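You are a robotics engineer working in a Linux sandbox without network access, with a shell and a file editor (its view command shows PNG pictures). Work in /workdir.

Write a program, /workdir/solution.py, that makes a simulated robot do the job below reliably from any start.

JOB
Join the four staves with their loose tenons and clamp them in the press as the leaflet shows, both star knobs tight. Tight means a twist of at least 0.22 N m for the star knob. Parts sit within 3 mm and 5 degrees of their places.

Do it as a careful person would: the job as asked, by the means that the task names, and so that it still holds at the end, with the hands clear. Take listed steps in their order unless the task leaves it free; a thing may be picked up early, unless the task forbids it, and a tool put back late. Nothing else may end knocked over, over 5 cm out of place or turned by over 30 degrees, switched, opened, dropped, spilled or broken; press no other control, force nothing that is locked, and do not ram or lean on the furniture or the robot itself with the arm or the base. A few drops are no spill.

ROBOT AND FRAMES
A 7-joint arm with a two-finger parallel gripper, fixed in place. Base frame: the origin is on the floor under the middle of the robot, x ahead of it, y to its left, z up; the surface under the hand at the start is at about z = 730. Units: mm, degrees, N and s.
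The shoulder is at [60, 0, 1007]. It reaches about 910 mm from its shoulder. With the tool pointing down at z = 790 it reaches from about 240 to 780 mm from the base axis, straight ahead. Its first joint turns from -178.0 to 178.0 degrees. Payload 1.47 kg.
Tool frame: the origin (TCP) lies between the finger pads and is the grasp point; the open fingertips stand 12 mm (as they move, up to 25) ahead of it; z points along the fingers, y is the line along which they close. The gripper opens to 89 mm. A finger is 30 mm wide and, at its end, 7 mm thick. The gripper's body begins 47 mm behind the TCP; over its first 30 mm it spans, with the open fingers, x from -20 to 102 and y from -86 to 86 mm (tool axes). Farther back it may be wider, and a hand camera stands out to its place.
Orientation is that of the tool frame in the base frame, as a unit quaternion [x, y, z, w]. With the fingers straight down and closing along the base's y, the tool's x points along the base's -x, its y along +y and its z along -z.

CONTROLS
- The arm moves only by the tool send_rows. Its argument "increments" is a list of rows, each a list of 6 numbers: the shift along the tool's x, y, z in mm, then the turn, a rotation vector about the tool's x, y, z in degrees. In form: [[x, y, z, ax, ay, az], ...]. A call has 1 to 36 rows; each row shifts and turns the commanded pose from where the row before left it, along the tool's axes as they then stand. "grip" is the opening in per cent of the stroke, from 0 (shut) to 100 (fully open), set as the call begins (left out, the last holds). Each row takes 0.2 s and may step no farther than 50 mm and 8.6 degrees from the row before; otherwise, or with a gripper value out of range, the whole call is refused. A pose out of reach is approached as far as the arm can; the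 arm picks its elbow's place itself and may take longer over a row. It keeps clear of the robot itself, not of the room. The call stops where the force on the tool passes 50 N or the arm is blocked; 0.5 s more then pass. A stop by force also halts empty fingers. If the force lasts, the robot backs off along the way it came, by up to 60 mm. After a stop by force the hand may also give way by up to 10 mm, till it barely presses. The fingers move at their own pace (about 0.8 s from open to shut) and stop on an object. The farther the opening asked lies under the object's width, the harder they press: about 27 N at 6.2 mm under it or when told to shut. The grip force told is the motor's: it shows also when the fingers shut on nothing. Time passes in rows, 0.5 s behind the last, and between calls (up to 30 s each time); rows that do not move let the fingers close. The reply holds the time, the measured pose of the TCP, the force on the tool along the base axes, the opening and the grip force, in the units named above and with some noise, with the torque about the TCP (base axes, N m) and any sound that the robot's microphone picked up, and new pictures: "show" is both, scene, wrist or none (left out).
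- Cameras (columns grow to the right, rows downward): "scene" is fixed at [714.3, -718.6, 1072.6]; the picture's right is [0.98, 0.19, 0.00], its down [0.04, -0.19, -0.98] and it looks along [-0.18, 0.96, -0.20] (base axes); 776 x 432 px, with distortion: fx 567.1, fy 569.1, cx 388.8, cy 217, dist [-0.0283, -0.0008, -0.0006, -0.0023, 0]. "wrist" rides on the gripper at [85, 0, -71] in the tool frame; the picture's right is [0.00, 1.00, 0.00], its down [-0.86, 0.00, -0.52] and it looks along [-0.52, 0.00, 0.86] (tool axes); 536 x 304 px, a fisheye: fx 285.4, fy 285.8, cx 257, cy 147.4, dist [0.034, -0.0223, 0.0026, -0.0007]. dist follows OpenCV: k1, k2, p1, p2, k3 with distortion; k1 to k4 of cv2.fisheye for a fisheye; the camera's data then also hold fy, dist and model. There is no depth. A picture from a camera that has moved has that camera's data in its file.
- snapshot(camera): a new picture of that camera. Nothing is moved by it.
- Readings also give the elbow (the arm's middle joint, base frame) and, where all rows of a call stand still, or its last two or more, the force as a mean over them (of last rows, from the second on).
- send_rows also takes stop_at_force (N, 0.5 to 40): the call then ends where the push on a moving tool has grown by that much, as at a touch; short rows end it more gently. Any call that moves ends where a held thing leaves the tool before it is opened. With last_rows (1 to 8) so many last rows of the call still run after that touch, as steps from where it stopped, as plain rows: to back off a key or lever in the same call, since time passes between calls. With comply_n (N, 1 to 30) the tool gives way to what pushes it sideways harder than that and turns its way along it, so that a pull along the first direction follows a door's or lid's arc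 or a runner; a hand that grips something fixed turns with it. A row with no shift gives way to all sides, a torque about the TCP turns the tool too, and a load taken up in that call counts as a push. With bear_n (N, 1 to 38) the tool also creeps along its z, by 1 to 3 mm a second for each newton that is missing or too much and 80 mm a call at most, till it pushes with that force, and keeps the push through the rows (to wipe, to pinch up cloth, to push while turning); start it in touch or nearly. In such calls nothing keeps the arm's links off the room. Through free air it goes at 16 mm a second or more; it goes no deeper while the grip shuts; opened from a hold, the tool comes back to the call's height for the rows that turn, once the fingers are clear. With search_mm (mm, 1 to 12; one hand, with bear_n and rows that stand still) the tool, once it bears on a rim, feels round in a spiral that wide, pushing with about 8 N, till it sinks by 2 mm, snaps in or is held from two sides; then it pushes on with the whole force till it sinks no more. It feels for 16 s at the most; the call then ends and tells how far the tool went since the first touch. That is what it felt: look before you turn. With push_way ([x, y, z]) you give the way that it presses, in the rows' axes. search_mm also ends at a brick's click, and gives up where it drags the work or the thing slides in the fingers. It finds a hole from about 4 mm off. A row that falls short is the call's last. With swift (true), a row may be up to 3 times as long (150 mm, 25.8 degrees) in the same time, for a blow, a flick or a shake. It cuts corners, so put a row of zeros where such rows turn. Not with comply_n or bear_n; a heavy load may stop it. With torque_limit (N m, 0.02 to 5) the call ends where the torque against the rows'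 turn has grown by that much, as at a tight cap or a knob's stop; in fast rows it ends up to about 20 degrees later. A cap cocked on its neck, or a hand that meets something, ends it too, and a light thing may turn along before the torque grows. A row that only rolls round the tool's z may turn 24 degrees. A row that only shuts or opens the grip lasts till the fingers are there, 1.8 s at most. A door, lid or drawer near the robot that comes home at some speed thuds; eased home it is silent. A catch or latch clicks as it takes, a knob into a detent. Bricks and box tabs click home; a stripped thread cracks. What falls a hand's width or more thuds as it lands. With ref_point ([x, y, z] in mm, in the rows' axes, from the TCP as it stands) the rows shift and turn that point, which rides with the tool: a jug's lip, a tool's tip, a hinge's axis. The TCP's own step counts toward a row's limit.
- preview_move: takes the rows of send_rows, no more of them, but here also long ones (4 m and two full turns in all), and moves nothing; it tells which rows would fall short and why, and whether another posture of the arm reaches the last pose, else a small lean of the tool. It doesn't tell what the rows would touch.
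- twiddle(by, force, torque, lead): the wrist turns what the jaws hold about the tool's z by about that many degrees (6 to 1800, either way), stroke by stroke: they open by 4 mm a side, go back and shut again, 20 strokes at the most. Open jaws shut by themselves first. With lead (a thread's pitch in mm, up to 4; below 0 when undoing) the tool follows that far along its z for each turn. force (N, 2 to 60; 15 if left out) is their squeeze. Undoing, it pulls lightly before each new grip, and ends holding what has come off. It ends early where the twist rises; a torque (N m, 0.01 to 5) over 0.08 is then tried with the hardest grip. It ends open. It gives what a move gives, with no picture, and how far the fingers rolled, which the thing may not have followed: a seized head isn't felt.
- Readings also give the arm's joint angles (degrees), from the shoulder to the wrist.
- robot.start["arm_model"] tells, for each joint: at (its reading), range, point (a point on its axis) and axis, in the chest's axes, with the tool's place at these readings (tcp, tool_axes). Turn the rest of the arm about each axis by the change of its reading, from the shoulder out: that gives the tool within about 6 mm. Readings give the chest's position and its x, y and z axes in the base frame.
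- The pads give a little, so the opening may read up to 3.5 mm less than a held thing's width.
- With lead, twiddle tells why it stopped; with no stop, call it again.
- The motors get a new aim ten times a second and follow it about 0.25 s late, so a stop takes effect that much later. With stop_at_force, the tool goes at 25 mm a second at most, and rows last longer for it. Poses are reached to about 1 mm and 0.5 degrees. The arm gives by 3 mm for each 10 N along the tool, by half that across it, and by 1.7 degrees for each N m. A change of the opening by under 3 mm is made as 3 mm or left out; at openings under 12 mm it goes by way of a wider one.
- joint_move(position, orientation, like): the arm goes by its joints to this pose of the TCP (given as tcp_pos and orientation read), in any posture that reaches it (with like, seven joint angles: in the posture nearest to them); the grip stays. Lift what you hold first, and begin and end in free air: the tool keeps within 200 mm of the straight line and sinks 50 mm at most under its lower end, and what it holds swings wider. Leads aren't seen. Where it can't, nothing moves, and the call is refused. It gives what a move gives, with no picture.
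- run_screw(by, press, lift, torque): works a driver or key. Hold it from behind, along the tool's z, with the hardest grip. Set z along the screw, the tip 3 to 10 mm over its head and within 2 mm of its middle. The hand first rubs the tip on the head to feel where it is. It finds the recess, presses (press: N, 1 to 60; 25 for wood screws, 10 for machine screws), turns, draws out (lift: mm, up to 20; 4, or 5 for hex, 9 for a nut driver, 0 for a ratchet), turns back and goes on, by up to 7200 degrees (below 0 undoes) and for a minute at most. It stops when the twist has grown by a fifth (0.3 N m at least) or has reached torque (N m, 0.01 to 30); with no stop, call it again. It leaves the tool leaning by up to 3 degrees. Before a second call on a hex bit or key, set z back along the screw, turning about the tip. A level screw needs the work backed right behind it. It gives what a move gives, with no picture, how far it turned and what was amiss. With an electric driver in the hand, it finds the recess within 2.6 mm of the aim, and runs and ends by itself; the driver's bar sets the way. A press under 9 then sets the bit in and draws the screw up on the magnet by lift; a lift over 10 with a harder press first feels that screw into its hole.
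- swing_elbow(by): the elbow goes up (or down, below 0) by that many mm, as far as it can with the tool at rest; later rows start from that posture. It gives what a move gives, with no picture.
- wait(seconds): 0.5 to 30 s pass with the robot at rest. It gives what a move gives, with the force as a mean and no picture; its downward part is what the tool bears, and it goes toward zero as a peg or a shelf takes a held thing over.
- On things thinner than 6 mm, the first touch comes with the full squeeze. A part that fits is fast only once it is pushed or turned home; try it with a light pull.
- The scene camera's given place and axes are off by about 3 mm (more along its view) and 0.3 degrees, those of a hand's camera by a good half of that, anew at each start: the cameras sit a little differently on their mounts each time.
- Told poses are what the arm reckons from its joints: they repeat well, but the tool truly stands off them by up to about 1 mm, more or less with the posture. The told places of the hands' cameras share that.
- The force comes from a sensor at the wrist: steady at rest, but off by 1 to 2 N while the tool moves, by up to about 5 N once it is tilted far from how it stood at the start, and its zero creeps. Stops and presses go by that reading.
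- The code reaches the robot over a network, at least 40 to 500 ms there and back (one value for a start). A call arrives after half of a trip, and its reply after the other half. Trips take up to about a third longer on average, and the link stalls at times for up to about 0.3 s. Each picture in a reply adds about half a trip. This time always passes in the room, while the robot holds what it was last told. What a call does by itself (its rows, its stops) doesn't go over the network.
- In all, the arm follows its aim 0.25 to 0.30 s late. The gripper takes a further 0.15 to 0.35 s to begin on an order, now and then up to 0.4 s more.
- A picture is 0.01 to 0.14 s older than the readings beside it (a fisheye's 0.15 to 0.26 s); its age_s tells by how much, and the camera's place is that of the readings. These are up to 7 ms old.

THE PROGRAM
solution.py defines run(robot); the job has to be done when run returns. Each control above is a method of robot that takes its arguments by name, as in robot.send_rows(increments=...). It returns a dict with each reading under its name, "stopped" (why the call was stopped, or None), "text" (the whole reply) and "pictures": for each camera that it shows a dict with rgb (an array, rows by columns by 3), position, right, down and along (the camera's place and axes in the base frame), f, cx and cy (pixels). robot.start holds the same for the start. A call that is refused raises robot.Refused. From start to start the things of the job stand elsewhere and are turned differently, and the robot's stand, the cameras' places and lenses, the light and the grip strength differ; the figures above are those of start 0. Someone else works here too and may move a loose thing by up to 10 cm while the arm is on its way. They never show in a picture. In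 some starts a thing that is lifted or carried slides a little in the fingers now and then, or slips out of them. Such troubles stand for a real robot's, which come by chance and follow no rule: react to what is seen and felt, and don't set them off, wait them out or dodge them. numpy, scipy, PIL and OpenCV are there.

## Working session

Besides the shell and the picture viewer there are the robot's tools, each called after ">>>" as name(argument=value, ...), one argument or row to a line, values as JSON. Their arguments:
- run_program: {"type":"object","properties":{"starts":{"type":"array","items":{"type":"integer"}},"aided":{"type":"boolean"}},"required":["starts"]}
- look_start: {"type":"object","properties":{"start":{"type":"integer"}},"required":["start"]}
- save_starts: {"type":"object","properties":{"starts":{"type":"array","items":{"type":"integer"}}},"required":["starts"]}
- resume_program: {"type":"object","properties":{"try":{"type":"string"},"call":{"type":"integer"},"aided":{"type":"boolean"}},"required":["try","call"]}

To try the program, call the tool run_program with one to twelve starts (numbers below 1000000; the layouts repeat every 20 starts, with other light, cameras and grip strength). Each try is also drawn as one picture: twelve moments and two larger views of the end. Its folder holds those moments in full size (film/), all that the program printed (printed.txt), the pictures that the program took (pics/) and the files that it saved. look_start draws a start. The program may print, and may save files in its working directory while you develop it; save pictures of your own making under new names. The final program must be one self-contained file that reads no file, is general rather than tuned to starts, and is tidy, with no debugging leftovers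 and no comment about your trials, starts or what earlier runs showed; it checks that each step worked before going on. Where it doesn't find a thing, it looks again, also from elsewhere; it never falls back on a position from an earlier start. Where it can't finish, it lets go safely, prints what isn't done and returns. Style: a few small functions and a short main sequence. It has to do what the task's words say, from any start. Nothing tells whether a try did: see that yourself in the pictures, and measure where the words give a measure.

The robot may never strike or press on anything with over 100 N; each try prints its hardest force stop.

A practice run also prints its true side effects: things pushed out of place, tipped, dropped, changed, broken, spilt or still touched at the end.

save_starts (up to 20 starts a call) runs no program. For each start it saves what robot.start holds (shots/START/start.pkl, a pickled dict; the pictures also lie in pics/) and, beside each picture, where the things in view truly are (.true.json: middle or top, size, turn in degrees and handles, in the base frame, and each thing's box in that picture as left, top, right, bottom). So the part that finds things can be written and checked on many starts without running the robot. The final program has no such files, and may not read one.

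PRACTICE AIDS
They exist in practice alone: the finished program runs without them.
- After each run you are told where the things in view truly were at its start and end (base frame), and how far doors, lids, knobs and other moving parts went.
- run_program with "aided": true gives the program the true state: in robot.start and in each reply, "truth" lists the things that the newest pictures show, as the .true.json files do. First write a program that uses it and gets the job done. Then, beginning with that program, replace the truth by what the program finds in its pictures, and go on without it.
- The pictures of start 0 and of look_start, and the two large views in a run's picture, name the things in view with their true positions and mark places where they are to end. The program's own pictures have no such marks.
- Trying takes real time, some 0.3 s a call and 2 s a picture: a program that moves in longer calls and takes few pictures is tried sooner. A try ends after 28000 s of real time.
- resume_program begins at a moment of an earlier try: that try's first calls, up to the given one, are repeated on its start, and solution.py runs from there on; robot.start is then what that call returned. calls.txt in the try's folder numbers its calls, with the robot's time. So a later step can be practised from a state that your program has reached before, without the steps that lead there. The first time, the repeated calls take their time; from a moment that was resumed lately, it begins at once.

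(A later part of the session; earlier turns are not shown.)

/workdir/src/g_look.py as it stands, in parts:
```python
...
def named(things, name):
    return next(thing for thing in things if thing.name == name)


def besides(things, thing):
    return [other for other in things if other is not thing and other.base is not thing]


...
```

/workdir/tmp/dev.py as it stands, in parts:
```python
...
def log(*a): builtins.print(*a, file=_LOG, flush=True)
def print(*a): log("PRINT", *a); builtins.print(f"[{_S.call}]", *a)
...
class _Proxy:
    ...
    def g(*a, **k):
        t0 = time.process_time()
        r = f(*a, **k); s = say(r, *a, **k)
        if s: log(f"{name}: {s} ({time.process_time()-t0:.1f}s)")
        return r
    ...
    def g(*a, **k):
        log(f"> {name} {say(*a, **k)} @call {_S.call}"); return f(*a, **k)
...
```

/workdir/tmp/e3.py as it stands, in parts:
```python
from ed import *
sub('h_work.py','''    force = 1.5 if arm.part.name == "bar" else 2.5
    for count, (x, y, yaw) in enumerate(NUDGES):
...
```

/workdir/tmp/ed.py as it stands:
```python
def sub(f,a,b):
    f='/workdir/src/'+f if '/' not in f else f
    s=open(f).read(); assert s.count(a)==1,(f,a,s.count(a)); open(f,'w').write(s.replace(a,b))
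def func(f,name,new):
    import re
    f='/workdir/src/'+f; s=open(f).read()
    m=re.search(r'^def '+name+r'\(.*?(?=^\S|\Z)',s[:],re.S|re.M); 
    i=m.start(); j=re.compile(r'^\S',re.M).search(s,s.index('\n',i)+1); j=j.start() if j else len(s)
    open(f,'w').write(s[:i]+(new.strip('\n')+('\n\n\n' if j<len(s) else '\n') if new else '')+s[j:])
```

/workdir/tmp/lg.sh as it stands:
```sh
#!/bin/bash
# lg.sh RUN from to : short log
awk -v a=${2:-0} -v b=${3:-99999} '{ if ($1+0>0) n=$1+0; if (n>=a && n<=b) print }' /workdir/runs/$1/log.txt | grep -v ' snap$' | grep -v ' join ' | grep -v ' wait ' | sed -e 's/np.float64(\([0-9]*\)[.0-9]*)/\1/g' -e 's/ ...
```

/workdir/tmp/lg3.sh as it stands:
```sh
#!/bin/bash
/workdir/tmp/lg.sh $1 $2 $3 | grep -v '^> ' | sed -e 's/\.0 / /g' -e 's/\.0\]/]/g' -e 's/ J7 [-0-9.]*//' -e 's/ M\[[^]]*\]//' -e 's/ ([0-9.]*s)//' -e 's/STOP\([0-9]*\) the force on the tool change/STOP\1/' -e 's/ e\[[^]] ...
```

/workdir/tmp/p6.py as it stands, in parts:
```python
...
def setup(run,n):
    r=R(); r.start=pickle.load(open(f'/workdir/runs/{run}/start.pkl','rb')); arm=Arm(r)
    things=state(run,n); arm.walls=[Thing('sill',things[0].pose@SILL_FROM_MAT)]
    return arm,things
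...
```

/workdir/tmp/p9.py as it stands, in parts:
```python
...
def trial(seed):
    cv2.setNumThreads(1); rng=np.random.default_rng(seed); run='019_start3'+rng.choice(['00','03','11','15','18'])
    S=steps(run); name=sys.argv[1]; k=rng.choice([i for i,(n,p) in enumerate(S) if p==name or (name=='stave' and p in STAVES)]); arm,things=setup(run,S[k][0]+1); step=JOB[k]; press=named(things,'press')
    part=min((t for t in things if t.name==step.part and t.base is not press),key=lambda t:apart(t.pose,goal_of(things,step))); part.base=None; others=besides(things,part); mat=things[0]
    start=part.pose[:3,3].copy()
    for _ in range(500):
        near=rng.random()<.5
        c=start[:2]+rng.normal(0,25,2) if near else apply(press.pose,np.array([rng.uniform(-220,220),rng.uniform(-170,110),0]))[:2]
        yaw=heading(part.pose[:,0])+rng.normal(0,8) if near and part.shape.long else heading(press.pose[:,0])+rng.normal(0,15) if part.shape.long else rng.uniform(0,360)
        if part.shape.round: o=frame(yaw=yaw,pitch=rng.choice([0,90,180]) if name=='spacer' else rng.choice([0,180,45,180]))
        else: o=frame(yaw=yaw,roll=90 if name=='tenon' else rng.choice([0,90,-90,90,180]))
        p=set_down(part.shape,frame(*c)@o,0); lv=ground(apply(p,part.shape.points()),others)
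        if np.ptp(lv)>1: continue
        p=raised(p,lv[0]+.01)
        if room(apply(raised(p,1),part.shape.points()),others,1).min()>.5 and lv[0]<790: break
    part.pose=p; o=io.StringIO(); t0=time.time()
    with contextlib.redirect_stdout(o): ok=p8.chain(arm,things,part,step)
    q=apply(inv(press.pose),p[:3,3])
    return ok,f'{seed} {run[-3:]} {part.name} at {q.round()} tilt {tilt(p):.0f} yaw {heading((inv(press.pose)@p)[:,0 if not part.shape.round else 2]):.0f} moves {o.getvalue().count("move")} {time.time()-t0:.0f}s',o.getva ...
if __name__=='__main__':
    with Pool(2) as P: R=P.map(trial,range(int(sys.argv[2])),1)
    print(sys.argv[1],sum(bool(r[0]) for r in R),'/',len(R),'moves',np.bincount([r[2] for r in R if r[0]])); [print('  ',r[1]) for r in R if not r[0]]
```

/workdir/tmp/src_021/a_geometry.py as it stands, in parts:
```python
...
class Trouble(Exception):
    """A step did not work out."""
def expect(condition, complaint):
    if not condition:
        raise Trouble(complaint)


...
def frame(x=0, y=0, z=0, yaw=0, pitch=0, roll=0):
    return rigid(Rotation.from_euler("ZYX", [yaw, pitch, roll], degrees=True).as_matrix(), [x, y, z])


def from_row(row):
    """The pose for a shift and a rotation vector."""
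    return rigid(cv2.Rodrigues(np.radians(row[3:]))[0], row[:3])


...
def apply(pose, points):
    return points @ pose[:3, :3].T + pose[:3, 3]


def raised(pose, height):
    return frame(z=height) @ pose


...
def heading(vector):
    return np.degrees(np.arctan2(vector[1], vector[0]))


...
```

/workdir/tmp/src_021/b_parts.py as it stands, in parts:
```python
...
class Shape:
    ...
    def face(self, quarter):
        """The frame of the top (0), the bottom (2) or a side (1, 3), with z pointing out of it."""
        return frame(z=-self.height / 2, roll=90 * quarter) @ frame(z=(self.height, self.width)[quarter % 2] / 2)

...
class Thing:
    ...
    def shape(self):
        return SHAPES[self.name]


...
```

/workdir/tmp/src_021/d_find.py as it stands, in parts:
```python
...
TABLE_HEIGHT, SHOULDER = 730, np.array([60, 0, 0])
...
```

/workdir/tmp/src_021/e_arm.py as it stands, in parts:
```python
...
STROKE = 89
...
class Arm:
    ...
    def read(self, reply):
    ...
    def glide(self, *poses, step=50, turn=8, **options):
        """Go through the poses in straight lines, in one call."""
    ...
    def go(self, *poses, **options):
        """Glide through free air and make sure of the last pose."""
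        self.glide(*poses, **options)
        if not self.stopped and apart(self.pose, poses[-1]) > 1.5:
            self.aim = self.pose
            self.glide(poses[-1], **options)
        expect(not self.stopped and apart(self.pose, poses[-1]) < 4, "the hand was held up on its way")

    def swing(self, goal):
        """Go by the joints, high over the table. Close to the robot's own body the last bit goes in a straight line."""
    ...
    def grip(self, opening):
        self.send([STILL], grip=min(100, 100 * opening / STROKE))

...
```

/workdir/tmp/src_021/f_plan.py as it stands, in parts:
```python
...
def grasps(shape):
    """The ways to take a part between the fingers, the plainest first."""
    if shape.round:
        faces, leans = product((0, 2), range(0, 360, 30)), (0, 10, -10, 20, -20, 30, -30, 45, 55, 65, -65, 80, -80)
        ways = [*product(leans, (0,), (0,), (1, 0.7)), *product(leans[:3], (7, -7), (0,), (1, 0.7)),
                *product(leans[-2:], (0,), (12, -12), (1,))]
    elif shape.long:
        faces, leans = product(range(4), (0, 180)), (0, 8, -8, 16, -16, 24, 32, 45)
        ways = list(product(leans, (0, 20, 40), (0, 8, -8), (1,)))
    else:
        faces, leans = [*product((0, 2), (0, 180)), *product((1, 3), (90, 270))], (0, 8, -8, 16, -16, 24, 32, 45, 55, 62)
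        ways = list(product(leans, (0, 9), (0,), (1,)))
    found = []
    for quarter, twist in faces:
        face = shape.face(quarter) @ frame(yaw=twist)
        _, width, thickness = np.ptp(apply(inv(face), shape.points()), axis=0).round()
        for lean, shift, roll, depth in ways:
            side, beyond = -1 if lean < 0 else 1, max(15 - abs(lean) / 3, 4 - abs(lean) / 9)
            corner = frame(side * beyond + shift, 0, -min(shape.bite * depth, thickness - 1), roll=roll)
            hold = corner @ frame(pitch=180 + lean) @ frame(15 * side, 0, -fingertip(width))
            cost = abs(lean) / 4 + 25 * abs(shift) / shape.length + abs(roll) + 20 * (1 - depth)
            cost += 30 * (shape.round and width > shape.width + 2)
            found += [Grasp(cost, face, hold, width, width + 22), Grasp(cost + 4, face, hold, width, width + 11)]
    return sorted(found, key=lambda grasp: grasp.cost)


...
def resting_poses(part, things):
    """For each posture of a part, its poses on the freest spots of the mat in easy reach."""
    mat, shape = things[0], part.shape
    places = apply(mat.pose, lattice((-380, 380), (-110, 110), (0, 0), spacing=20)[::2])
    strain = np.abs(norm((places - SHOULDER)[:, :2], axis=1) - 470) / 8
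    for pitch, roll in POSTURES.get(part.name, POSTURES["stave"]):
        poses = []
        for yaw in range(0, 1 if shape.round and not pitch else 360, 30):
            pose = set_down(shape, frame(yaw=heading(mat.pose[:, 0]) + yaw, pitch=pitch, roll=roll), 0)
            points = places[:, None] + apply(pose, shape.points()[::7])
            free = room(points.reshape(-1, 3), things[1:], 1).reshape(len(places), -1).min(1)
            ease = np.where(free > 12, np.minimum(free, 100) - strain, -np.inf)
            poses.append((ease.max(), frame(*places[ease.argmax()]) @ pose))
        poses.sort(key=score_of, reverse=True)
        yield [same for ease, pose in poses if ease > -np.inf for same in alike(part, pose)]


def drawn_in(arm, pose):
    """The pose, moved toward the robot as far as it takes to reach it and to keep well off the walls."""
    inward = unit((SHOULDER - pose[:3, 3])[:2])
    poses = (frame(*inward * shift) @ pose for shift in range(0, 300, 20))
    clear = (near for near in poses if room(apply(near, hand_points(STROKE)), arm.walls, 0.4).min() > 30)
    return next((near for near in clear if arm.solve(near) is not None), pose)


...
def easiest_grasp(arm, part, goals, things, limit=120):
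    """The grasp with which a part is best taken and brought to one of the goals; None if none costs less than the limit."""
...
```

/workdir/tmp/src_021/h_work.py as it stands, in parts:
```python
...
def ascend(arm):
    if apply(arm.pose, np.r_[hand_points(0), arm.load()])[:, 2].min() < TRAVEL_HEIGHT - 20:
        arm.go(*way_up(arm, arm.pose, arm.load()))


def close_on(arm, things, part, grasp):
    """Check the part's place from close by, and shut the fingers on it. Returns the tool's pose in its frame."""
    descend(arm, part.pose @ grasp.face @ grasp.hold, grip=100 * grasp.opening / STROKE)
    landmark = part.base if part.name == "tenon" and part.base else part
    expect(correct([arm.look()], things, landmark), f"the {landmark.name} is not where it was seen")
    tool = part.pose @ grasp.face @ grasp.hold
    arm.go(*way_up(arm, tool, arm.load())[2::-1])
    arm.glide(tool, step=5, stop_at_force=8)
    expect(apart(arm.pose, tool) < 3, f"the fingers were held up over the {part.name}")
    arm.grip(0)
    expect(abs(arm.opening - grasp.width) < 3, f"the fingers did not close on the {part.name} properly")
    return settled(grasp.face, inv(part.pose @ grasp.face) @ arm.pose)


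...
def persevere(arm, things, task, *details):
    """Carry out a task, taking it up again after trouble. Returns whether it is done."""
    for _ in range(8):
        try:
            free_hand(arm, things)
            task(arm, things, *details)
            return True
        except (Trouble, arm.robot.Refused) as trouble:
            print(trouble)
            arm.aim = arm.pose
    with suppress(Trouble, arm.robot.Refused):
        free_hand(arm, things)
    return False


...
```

```bash
cd /workdir/tmp; bash lg3.sh 021_start405 300 345 | cut -c1-200; echo ...;  bash lg3.sh 021_start405 408 432
```

```text
refit: block met 0.92 [490. -254.8 756.5] y-90 t0 moved [0.5 -0.9 0. 0. ] T[490 -255 749] y-90 t0 d[0.2 -0. 1. ]
 302 send4 t623 [465.9 -305 816.9] F[0.3 -0.1 -0.5] op28.5 
 303 send8 {stop_at_force: 8} t625 [465.7 -305.1 786.1] F[0.3 -0.1 -0.6] op28.5 
 304 send1 g0 t627 [465.7 -305.1 786.3] F[0.3 -0.3 -0.6] op6.1 
 305 send4 t629 [465.9 -305.1 806.1] F[0.3 -0.3 -0.6] op6.1 
 306 send12 t630 [465.5 -305.6 890.1] F[0 -0.1 -0.4] op0 STOP5 the held thing left the tool
PRINT the tenon slipped out of the fingers
 307 send1 g15 t632 [465.4 -305.5 890] F[0 -0.4 -0.4] op14.1 
 308 send8 t635 [464.8 -305.5 1049.9] F[0.3 -0.1 -0.6] op14.1 
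refit: block met 0.94 [490.5 -254.3 756.5] y-89.9 t0 moved [-0.4 0.4 0. 0.1] T[490 -255 749] y-90 t0 d[0.7 -0.5 1. ]
easiest_grasp: cost 0 face [0. 0. 1.] lean 0 at [-0. 0. 12.5] open 28
 316 send8 g31 t648 [466.5 -304.3 877] F[0.3 -0.1 -0.6] op28.1 
refit: block met 0.91 [490.1 -254.7 756.5] y-90.1 t0 moved [0.3 -0.4 0. -0.2] T[490 -255 749] y-90 t0 d[0.3 -0.1 1. ]
 319 send4 t652 [465.4 -304.7 816.6] F[-0.1 0.2 -0.5] op28.1 
 320 send7 {stop_at_force: 8} t654 [465.7 -304.9 787.3] F[0.3 -0.2 -0.5] op28.1 
 321 send1 g0 t656 [465.7 -304.9 787.5] F[0.5 -0.2 -0.3] op6.1 
 322 send4 t658 [465.5 -304.6 807.6] F[0.4 0 -0.9] op6.1 
 323 send12 t662 [465.5 -304.3 1067.3] F[0.2 0.1 -0.8] op6.1 
 326 snap tenon T[325 110 1041] y-90 t0 d[0.3 -0.2 1.2]
refit: press met 0.70 [455.3 40.4 781.4] y-89.9 t0 moved [0. 0.2 -0. -0. ] T[455 40 854] y-90 t0 d[0.4 -0.3 93.6]
 328 send5 t670 [455 120 969.2] F[0.2 -0.2 -0.7] op6.1 
 330 snap tenon T[455 121 943] y-90 t0 d[-0.6 0. 1.4]
refit: cherry met 0.71 [455.4 40.4 881.5] y-89.7 t0 moved [-0. 0.1 0. 0.2] T[455 40 864] y-90 t0 d[0.4 -0.4 0.5]
 331 send16 t676 [460.2 120.1 936.3] F[0.2 0.2 -1] op6.1 
 332 send16 {stop_at_force: 2.5} t679 [461 120.3 924.7] F[0 -0.1 -0.2] op6.1 STOP10
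touch: 15.3 off [0.1 0.1 -0.1]
 333 send6 t681 [454.8 120.7 929.7] F[0.5 0 -0.9] op6.1 
 334 send10 {stop_at_force: 2.5} t684 [454.9 119.9 917.8] F[0.5 -0.2 -0.8] op6.1 
touch: 8.4 off [-0.2 -0.1 -0.1]
 335 send6 {stop_at_force: 5} t687 [454.7 119.9 908.9] F[0.4 -0.2 -0.5] op6.1 
 336 send1 g22 t688 [454.7 119.8 908.9] F[0.3 0.1 -0.6] op20.1 
 337 send5 t690 [454.1 119.8 994] F[0.3 0 -0.8] op20.1 
 340 send8 t695 [453.6 119.4 1053.2] F[0.6 0.1 -0.9] op20.1 
refit: tenon met 0.47 [454.3 121.9 896.5] y-89 t0 moved [-1.5 -0.7 -0. 0.7] T[455 121 882] y-90 t0 d[0.9 0.7 0.5]
==== assemble (Step(part=tenon landmark=cherry x=80 z=15 depth=15),) @call 340
...
refit: bar met 0.70 [293.3 -7.5 761.4] y-78.3 t0 moved [0.1 -0.4 -0. -0. ] T[293 -8 751] y102 t0 d[0.4 -0.4 0.6]
easiest_grasp: cost 0 face [0. 0. 1.] lean 0 at [-0. 0. 7.4] open 54
 412 send8 g60 t829 [293.8 -7.5 859.4] F[0.2 -0.2 -0.7] op54.3 
refit: bar met 0.90 [292.9 -7.9 761.4] y-78.2 t0 moved [0.3 -0.5 -0. 0. ] T[293 -8 751] y102 t0 d[0.1 0.1 0.6]
 415 send4 t833 [292.8 -7.8 799.1] F[0.4 -0.3 -0.5] op54.3 
 416 send7 {stop_at_force: 8} t835 [293.6 -7.5 784.2] F[-0.2 -0.1 1] op54.3 STOP5
PRINT the fingers were held up over the bar
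 417 send12 t838 [291.5 -8.3 1049.7] F[0.6 -0.2 -0.8] op54.3 
 418 send2 t840 [294.6 -7.4 1050.4] F[0.4 -0.5 -0.5] op54.3 
refit: bar met 0.11 [292.5 -9.2 761.4] y-78.4 t0 moved [1.2 -0.6 0. -0.2] T[287 -66 751] y105 t0 d[54.5 -16.8 0.6]
find: bar met 0.74 [287.3 -65.4 761.4] y-75.3 t0 T[287 -66 751] y105 t0 d[0.5 -0.4 0.6]
easiest_grasp: cost 0 face [0. 0. 1.] lean 0 at [-0. 0. 7.4] open 54
 426 send8 g60 t855 [287.4 -65.4 859.7] F[0.3 -0.1 -0.9] op54.3 
refit: bar met 0.89 [287.1 -65.7 761.4] y-75.2 t0 moved [0.3 -0.2 -0. 0.1] T[287 -66 751] y105 t0 d[0.2 -0.2 0.6]
 429 send4 t859 [287.4 -65.2 799.5] F[0.2 -0.1 -0.9] op54.3 
 430 send8 {stop_at_force: 8} t862 [287.4 -65.3 769] F[0.4 0 -0.8] op54.3 
 431 send1 g0 t864 [287.4 -65.3 769.1] F[0.1 -0.3 -0.9] op31.9 
 432 send4 t865 [288 -66 789.8] F[0.4 -0.3 -2.5] op31.9 
```

```bash
cd /workdir/tmp; grep -n "====" ../runs/021_start405/log.txt | sed -n '16,22p' | cut -c1-120; bash lg3.sh 021_start405 512 590 | cut -c1-150
```

```text
692:==== assemble (Step(part='knob', landmark='press', x=-138, z=201, depth=7.5),) @call 511
807:==== assemble (Step(part='knob', landmark='press', x=138, z=201, depth=7.5),) @call 597
863:==== run_down (Step(part='knob', landmark='press', x=138, z=201, depth=7.5),) @call 637
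910:==== tighten (Step(part='knob', landmark='press', x=-138, z=201, depth=7.5),) @call 681
971:==== tighten (Step(part='knob', landmark='press', x=138, z=201, depth=7.5),) @call 739
992:==== tighten (Step(part='knob', landmark='press', x=-138, z=201, depth=7.5),) @call 757
1009:==== tighten (Step(part='knob', landmark='press', x=138, z=201, depth=7.5),) @call 771
find: knob met 0.71 [268.6 -218.8 762.4] y-3.7 t0 T[268 -219 752] y117 t0 d[-0.6 -0.3 1.1]
easiest_grasp: cost 0 face [0. 0. 1.] lean 0 at [-0. 0. 9.1] open 59
 519 send8 g66 t1055 [268.5 -218.7 861.7] F[0.2 -0.3 -0.5] op58.9 
refit: knob met 0.71 [268.1 -218.7 762.4] y-3.5 t0 moved [-0.5 0.1 -0. 0.2] T[268 -219 752] y117 t0 d[-0.1 -0.3 1.1]
 522 send4 t1058 [267.5 -218.7 801.8] F[0.5 -0.4 -0.5] op58.9 
 523 send8 {stop_at_force: 8} t1061 [268.2 -218.4 771.6] F[0.3 -0.3 -0.5] op58.9 
 524 send1 g0 t1063 [268.2 -218.5 771.9] F[0.2 -0.2 -0.4] op37.2 
 525 send4 t1065 [268.6 -218.4 792.2] F[0.4 -0.2 -0.6] op37.2 
 526 send12 t1068 [268.6 -217.6 1058.6] F[0.1 -0.3 -0.5] op37.2 
 529 snap knob T[326 111 1083] y30 t3 d[-1. 1.2 46.8]
refit: press met 0.69 [455.1 40.3 781.4] y-89.9 t0 moved [-0. 0.5 -0. -0. ] T[455 40 854] y-90 t0 d[0.3 -0.1 93.6]
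 531 send5 t1081 [455 178.4 1052] F[0.2 -0.3 -1] op31.5 
 533 snap knob T[456 179 1078] y30 t3 d[-0.6 1. 47. ]
refit: press met 0.74 [455.1 39.9 781.4] y-90 t0 moved [0.4 -0.1 0. -0.1] T[455 40 854] y-90 t0 d[-0.1 -0.1 93.6]
 534 send19 t1088 [462 178.1 1010.9] F[0.4 -0.3 -0.6] op31.5 
 535 send16 {stop_at_force: 2.5} t1092 [462 178.2 989] F[0.4 -0.4 -0.8] op31.5 
touch: -2.9 off [0.4 0.9 0.2]
 536 send4 t1094 [462.3 177.8 993.5] F[0.2 -0.5 -1.1] op31.5 
 537 send5 {stop_at_force: 7} t1096 [461.6 178.3 988.7] F[0.4 -0.5 -0.5] op31.5 
touch: -3.2 off [0.5 0.5 0.2]
PRINT the knob found no way in
 538 send8 t1098 [461.9 177.7 1057.4] F[0.1 -0.4 -0.9] op31.5 
 540 send9 t1103 [330.8 381.4 831.6] F[0.2 0 -0.6] op31.5 
 541 send18 {stop_at_force: 5} t1108 [331 381.5 765.3] F[0.2 -0.2 -0.7] op31.5 
 542 send1 g51 t1110 [331 381.6 765.4] F[0.2 -0.2 -0.7] op45.6 
 543 send5 t1112 [331 381.3 849.9] F[0.7 -0.3 -0.7] op45.6 
 544 send8 t1114 [330.5 380.5 1049.8] F[0.6 -0.5 -0.7] op45.6 
find: knob met 0.80 [322.9 383.6 760.8] y-139.8 t45.7 T[331 383 755] y40 t45 d[-0.9 1.3 1.6]
easiest_grasp: None
easiest_grasp: cost 13.5 face [0. 0. 1.] lean 30 at [-4. 0. 17.8] open 59
 552 send8 g66 t1134 [311.9 385.2 865] F[1 -0.6 -0.5] op58.9 
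refit: knob met 0.76 [322.7 382.4 760.6] y-139.4 t45.6 moved [0.9 0.8 -0.1 0.4] T[331 383 755] y40 t45 d[-1.8 0.5 1.7]
 555 send4 t1137 [312.3 384.5 805.6] F[0.8 -0.6 -0.5] op58.9 
 556 send7 {stop_at_force: 8} t1140 [312.6 384.3 775.1] F[0.6 -0.6 -0.3] op58.9 
 557 send1 g0 t1142 [312.6 384.2 775.3] F[0.5 -0.6 -0.3] op37.6 
 558 send4 t1144 [312.2 383.9 794.8] F[0.7 -0.7 -0.6] op37.6 
 559 send12 t1147 [311.8 383.9 1062.2] F[0.7 -0.9 -0.8] op37.6 
 561 send9 t1153 [330.3 385.3 839.4] F[-1.1 -0.5 0.2] op37.6 
 562 send18 {stop_at_force: 5} t1158 [330.9 385.2 779.7] F[-1.1 -0.4 0.9] op37.6 STOP18
 563 send1 g57 t1159 [330.9 385.2 779.7] F[-1.3 -0.3 0.3] op51.7 
 564 send5 t1161 [330.3 397.8 861.3] F[-1.2 -0.5 0.1] op51.7 
 565 send8 t1164 [329.5 397.7 1054.3] F[-1.1 -0.5 0.3] op51.7 
find: knob met 0.68 [330.8 382.8 762.4] y91.1 t0 T[331 382 752] y90 t0 d[-0.8 -0.1 1.1]
easiest_grasp: cost 0 face [0. 0. 1.] lean 0 at [-0. 0. 9.1] open 59
 573 send8 g66 t1182 [330.6 383 861.4] F[-0.1 -0.4 -0.8] op58.5 
refit: knob met 0.67 [331. 382. 762.4] y90 t0 moved [-0.8 -0.1 -0. -1.1] T[331 382 752] y90 t0 d[-0. -0. 1.1]
 576 send4 t1185 [330.4 381.5 801.4] F[0.2 -0.3 -1] op58.5 
 577 send8 {stop_at_force: 8} t1188 [330.7 381.9 771.6] F[0 -0.4 -0.5] op58.5 
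 578 send1 g0 t1190 [330.7 381.9 771.8] F[-0.2 -0.3 -0.7] op37.6 
 579 send4 t1192 [330.3 381.6 791.4] F[0.1 -0.2 -1.2] op37.6 
 580 send12 t1196 [330 381.9 1058.2] F[0.4 -0.1 -1.4] op37.6 
 583 snap knob T[325 -31 1040] y90 t0 d[-0.8 -0.2 3.6]
refit: press met 0.68 [454. 40. 781.4] y-90 t0 moved [-0.1 -1. -0. -0.1] T[455 40 854] y-90 t0 d[0. 1. 93.6]
 585 send5 t1206 [453.9 178.3 1051.8] F[0.2 -0.2 -1] op37.6 
 587 snap knob T[454 178 1035] y-90 t0 d[0.2 0. 4.1]
refit: press met 0.72 [454.4 40.5 781.4] y-90.2 t0 moved [-0.5 0.4 -0. -0.2] T[455 40 854] y-90 t0 d[0.5 0.6 93.6]
 588 send19 t1213 [460.8 178.1 1010.5] F[0.2 -0.4 -1.1] op37.6 
 589 send16 {stop_at_force: 2.5} t1216 [460.8 178.1 995.8] F[0.1 -0.2 -0.2] op37.6 STOP13
touch: 4 off [-0.5 -0.2 -0.1]
 590 send4 t1218 [461.3 179.1 1001.2] F[0.2 -0.6 -1.2] op37.6 
```

```bash
cd /workdir/tmp; python - <<'E'
from ed import *
sub('f_plan.py',"""            corner = frame(side * beyond + shift, 0, -min(shape.bite * depth, thickness - 1), roll=roll)
""","""            bite = shape.bite * depth + (shape.height - shape.wall) * (quarter == 2)
            corner = frame(side * beyond + shift, 0, -min(bite, thickness - 1), roll=roll)
""")
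sub('h_work.py',"expect(abs(arm.opening - grasp.width) < 3, f","expect(0.8 * grasp.width - 1 < arm.opening < grasp.width + 3, f")
sub('h_work.py',"except (Trouble, arm.robot.Refused) as trouble:","except Exception as trouble:")
sub('h_work.py',"with suppress(Trouble, arm.robot.Refused):","with suppress(Exception):")
s=open('p9.py').read()
s=s.replace("    q=apply(inv(press.pose),p[:3,3])\n","    q=apply(inv(press.pose),p[:3,3])\n    if len(sys.argv)>3: print(o.getvalue())\n").replace("R=P.map(trial,range(int(sys.argv[2])),1)","R=P.map(trial,eval(sys.argv[3]) if len(sys.argv)>3 else range(int(sys.argv[2])),1)")
open('p9.py','w').write(s)
E
python p9.py stave 1 "[23]"
```

```text
stave 0 / 1 moves []
   23 300 cherry at [ -25. -100.  -42.] tilt 180 yaw 2 moves 6 15s
```

```bash
cd /workdir/tmp; sed -i 's/if len(sys.argv)>3: print(o.getvalue())/if len(sys.argv)>3: print(o.getvalue(),flush=True)/' p9.py; python p9.py stave 1 "[23]"
```

```text
  move cherry tier 1 lean 45 w18.0 c11 b0 [347.77 492.24 855.49] 1.7s
  move cherry tier 1 lean 45 w18.0 c11 b0 [347.77 492.24 855.49] 2.7s
  move cherry tier 1 lean 45 w18.0 c11 b0 [347.77 492.24 855.49] 2.8s
  move cherry tier 1 lean 45 w18.0 c11 b0 [347.77 492.24 855.49] 2.8s
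  move cherry tier 1 lean 45 w18.0 c11 b0 [347.77 492.24 855.49] 2.7s
  move cherry tier 1 lean 45 w18.0 c11 b0 [347.77 492.24 855.49] 2.6s

stave 0 / 1 moves []
   23 300 cherry at [ -25. -100.  -42.] tilt 180 yaw 2 moves 6 15s
```

```bash
cd /workdir/tmp; cat > p12.py <<'E'
from p8 import *
arm,things=setup('019_start300',300); part=named(things,'cherry'); part.base=None; others=besides(things,part)
print([(t.name,t.pose[:2,3].round()) for t in others if not t.base])
G=list(resting_poses(part,others))
for goal in G[1]:
    part.pose=goal; t0=time.time(); g=easiest_grasp(arm,part,G[0],others)
    print(goal[:3,3], f'face dir rel radial {(heading(goal[:,2])-heading(goal[:3,3]-SHOULDER)+180)%360-180:.0f}', g and (g.cost,g.face[:3,2].round()))
E
python p12.py
```

```text
[('mat', array([470., 242.])), ('leaflet', array([475., 597.])), ('press', array([503., 279.])), ('block', array([738.,  97.])), ('bar', array([395., 168.])), ('beech', array([225., 439.])), ('spacer', array([389., 102.])), ('spacer', array([658.,  -2.])), ('knob', array([592.,  77.])), ('knob', array([897., 183.]))]
[308.5  505.9  855.49] face dir rel radial 71 (np.float64(11.25), array([0., 0., 1.]))
[308.5  505.9  855.49] face dir rel radial 71 (np.float64(11.25), array([0., 0., 1.]))
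[334.03 480.52 855.49] face dir rel radial -105 None
[334.03 480.52 855.49] face dir rel radial -105 None
[325.97 475.84 855.49] face dir rel radial -136 (np.float64(19.25), array([0., 0., 1.]))
[325.97 475.84 855.49] face dir rel radial -136 (np.float64(19.25), array([0., 0., 1.]))
[316.55 510.58 855.49] face dir rel radial 42 None
[316.55 510.58 855.49] face dir rel radial 42 None
[322.39 466.71 855.49] face dir rel radial 165 (np.float64(11.25), array([0., 0., 1.]))
[322.39 466.71 855.49] face dir rel radial 165 (np.float64(11.25), array([0., 0., 1.]))
[347.77 492.24 855.49] face dir rel radial -15 None
[347.77 492.24 855.49] face dir rel radial -15 None
[352.46 484.18 855.49] face dir rel radial -44 (np.float64(19.25), array([0., 0., 1.]))
[352.46 484.18 855.49] face dir rel radial -44 (np.float64(19.25), array([0., 0., 1.]))
[339.69 496.87 855.49] face dir rel radial 15 None
[339.69 496.87 855.49] face dir rel radial 15 None
[330.48 462.07 855.49] face dir rel radial -164 (np.float64(11.25), array([0., 0., 1.]))
[330.48 462.07 855.49] face dir rel radial -164 (np.float64(11.25), array([0., 0., 1.]))
[317.71 474.76 855.49] face dir rel radial 134 (np.float64(11.25), array([0., 0., 1.]))
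[317.71 474.76 855.49] face dir rel radial 134 (np.float64(11.25), array([0., 0., 1.]))
[303.86 497.82 855.49] face dir rel radial 101 (np.float64(11.25), array([0., 0., 1.]))
[303.86 497.82 855.49] face dir rel radial 101 (np.float64(11.25), array([0., 0., 1.]))
[338.66 488.6  855.49] face dir rel radial -75 (np.float64(11.25), array([0., 0., 1.]))
[338.66 488.6  855.49] face dir rel radial -75 (np.float64(11.25), array([0., 0., 1.]))
```

```bash
cd /workdir/tmp; python - <<'E'
from ed import *
sub('f_plan.py','''    """For each posture of a part, its poses on the freest spots of the mat in easy reach."""
''','''    """For each posture of a part, its poses on the freest spots of the mat in easy reach.

    Chance has a say in their order, so that a part which still lies awkwardly is turned another way next time.
    """
''')
sub('f_plan.py',"poses.append((ease.max(), frame","poses.append((ease.max() + np.random.uniform(0, 30), frame")
E
cat > x4.py <<'E'

# ---- forced drops
_rng = np.random.default_rng()
_todo = {_rng.choice(["walnut", "maple", "cherry", "beech"]), _rng.choice(["maple", "cherry", "bar", "bar"]), "tenon", "spacer", "knob"}
_skip = {"tenon": _rng.integers(6), "spacer": _rng.integers(2), "knob": _rng.integers(2)}
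_take0 = take
def take(arm, things, part, grasp):
    import sys as _sys
    if part.name not in _todo or _sys._getframe(1).f_code.co_name != "assemble": return _take0(arm, things, part, grasp)
    if _skip.get(part.name, 0) > 0:
        _skip[part.name] -= 1
        return _take0(arm, things, part, grasp)
    _todo.discard(part.name)
    arm.hold, arm.part = close_on(arm, things, part, grasp), part
    arm.glide(raised(arm.pose, 20), step=7)
    if _rng.random() < 0.6:
        h = _rng.uniform(60, 250); log("DROP lift", part.name, round(h))
        arm.go(drawn_in(arm, raised(arm.pose, h)))
    else:
        ascend(arm); part.base = None; f = _rng.uniform(0.1, 0.7); log("DROP carry", part.name, round(f, 2))
        d = (named(things, "press").pose - arm.pose)[:3, 3] * [f, f, 0]
        arm.swing(drawn_in(arm, frame(*d) @ arm.pose))
    w = arm.opening
    arm.glide(arm.pose @ from_row(np.r_[0, 0, 0, _rng.normal(0, 3 if part.shape.long else 8, 3)]))
    try: arm.glide(frame(*_rng.normal(0, 8, 2), 40) @ arm.pose, step=7, grip=min(100, 100 * (w + 14) / STROKE))
    finally: pass
    arm.grip(0)
    raise Trouble("forced drop did not fall")
E
cd ..; python tmp/build.py dev x4; cd tmp; python mock.py 100 | tail -3; python p9.py knob 12; python p9.py stave 1 "[23,27]" | tail -3
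```

```text
1319 lines
   knob t0 lean 45 cost 11 w37.0 2.9s
463 calls [np.float64(975.5), np.float64(975.3)]
knob 12 / 12 moves [2 1 9]
  direct 0.0

stave 2 / 2 moves [0 0 0 2]
```

```bash
cd /workdir; cp -r src tmp/src_022
```

```text
(no output)
```

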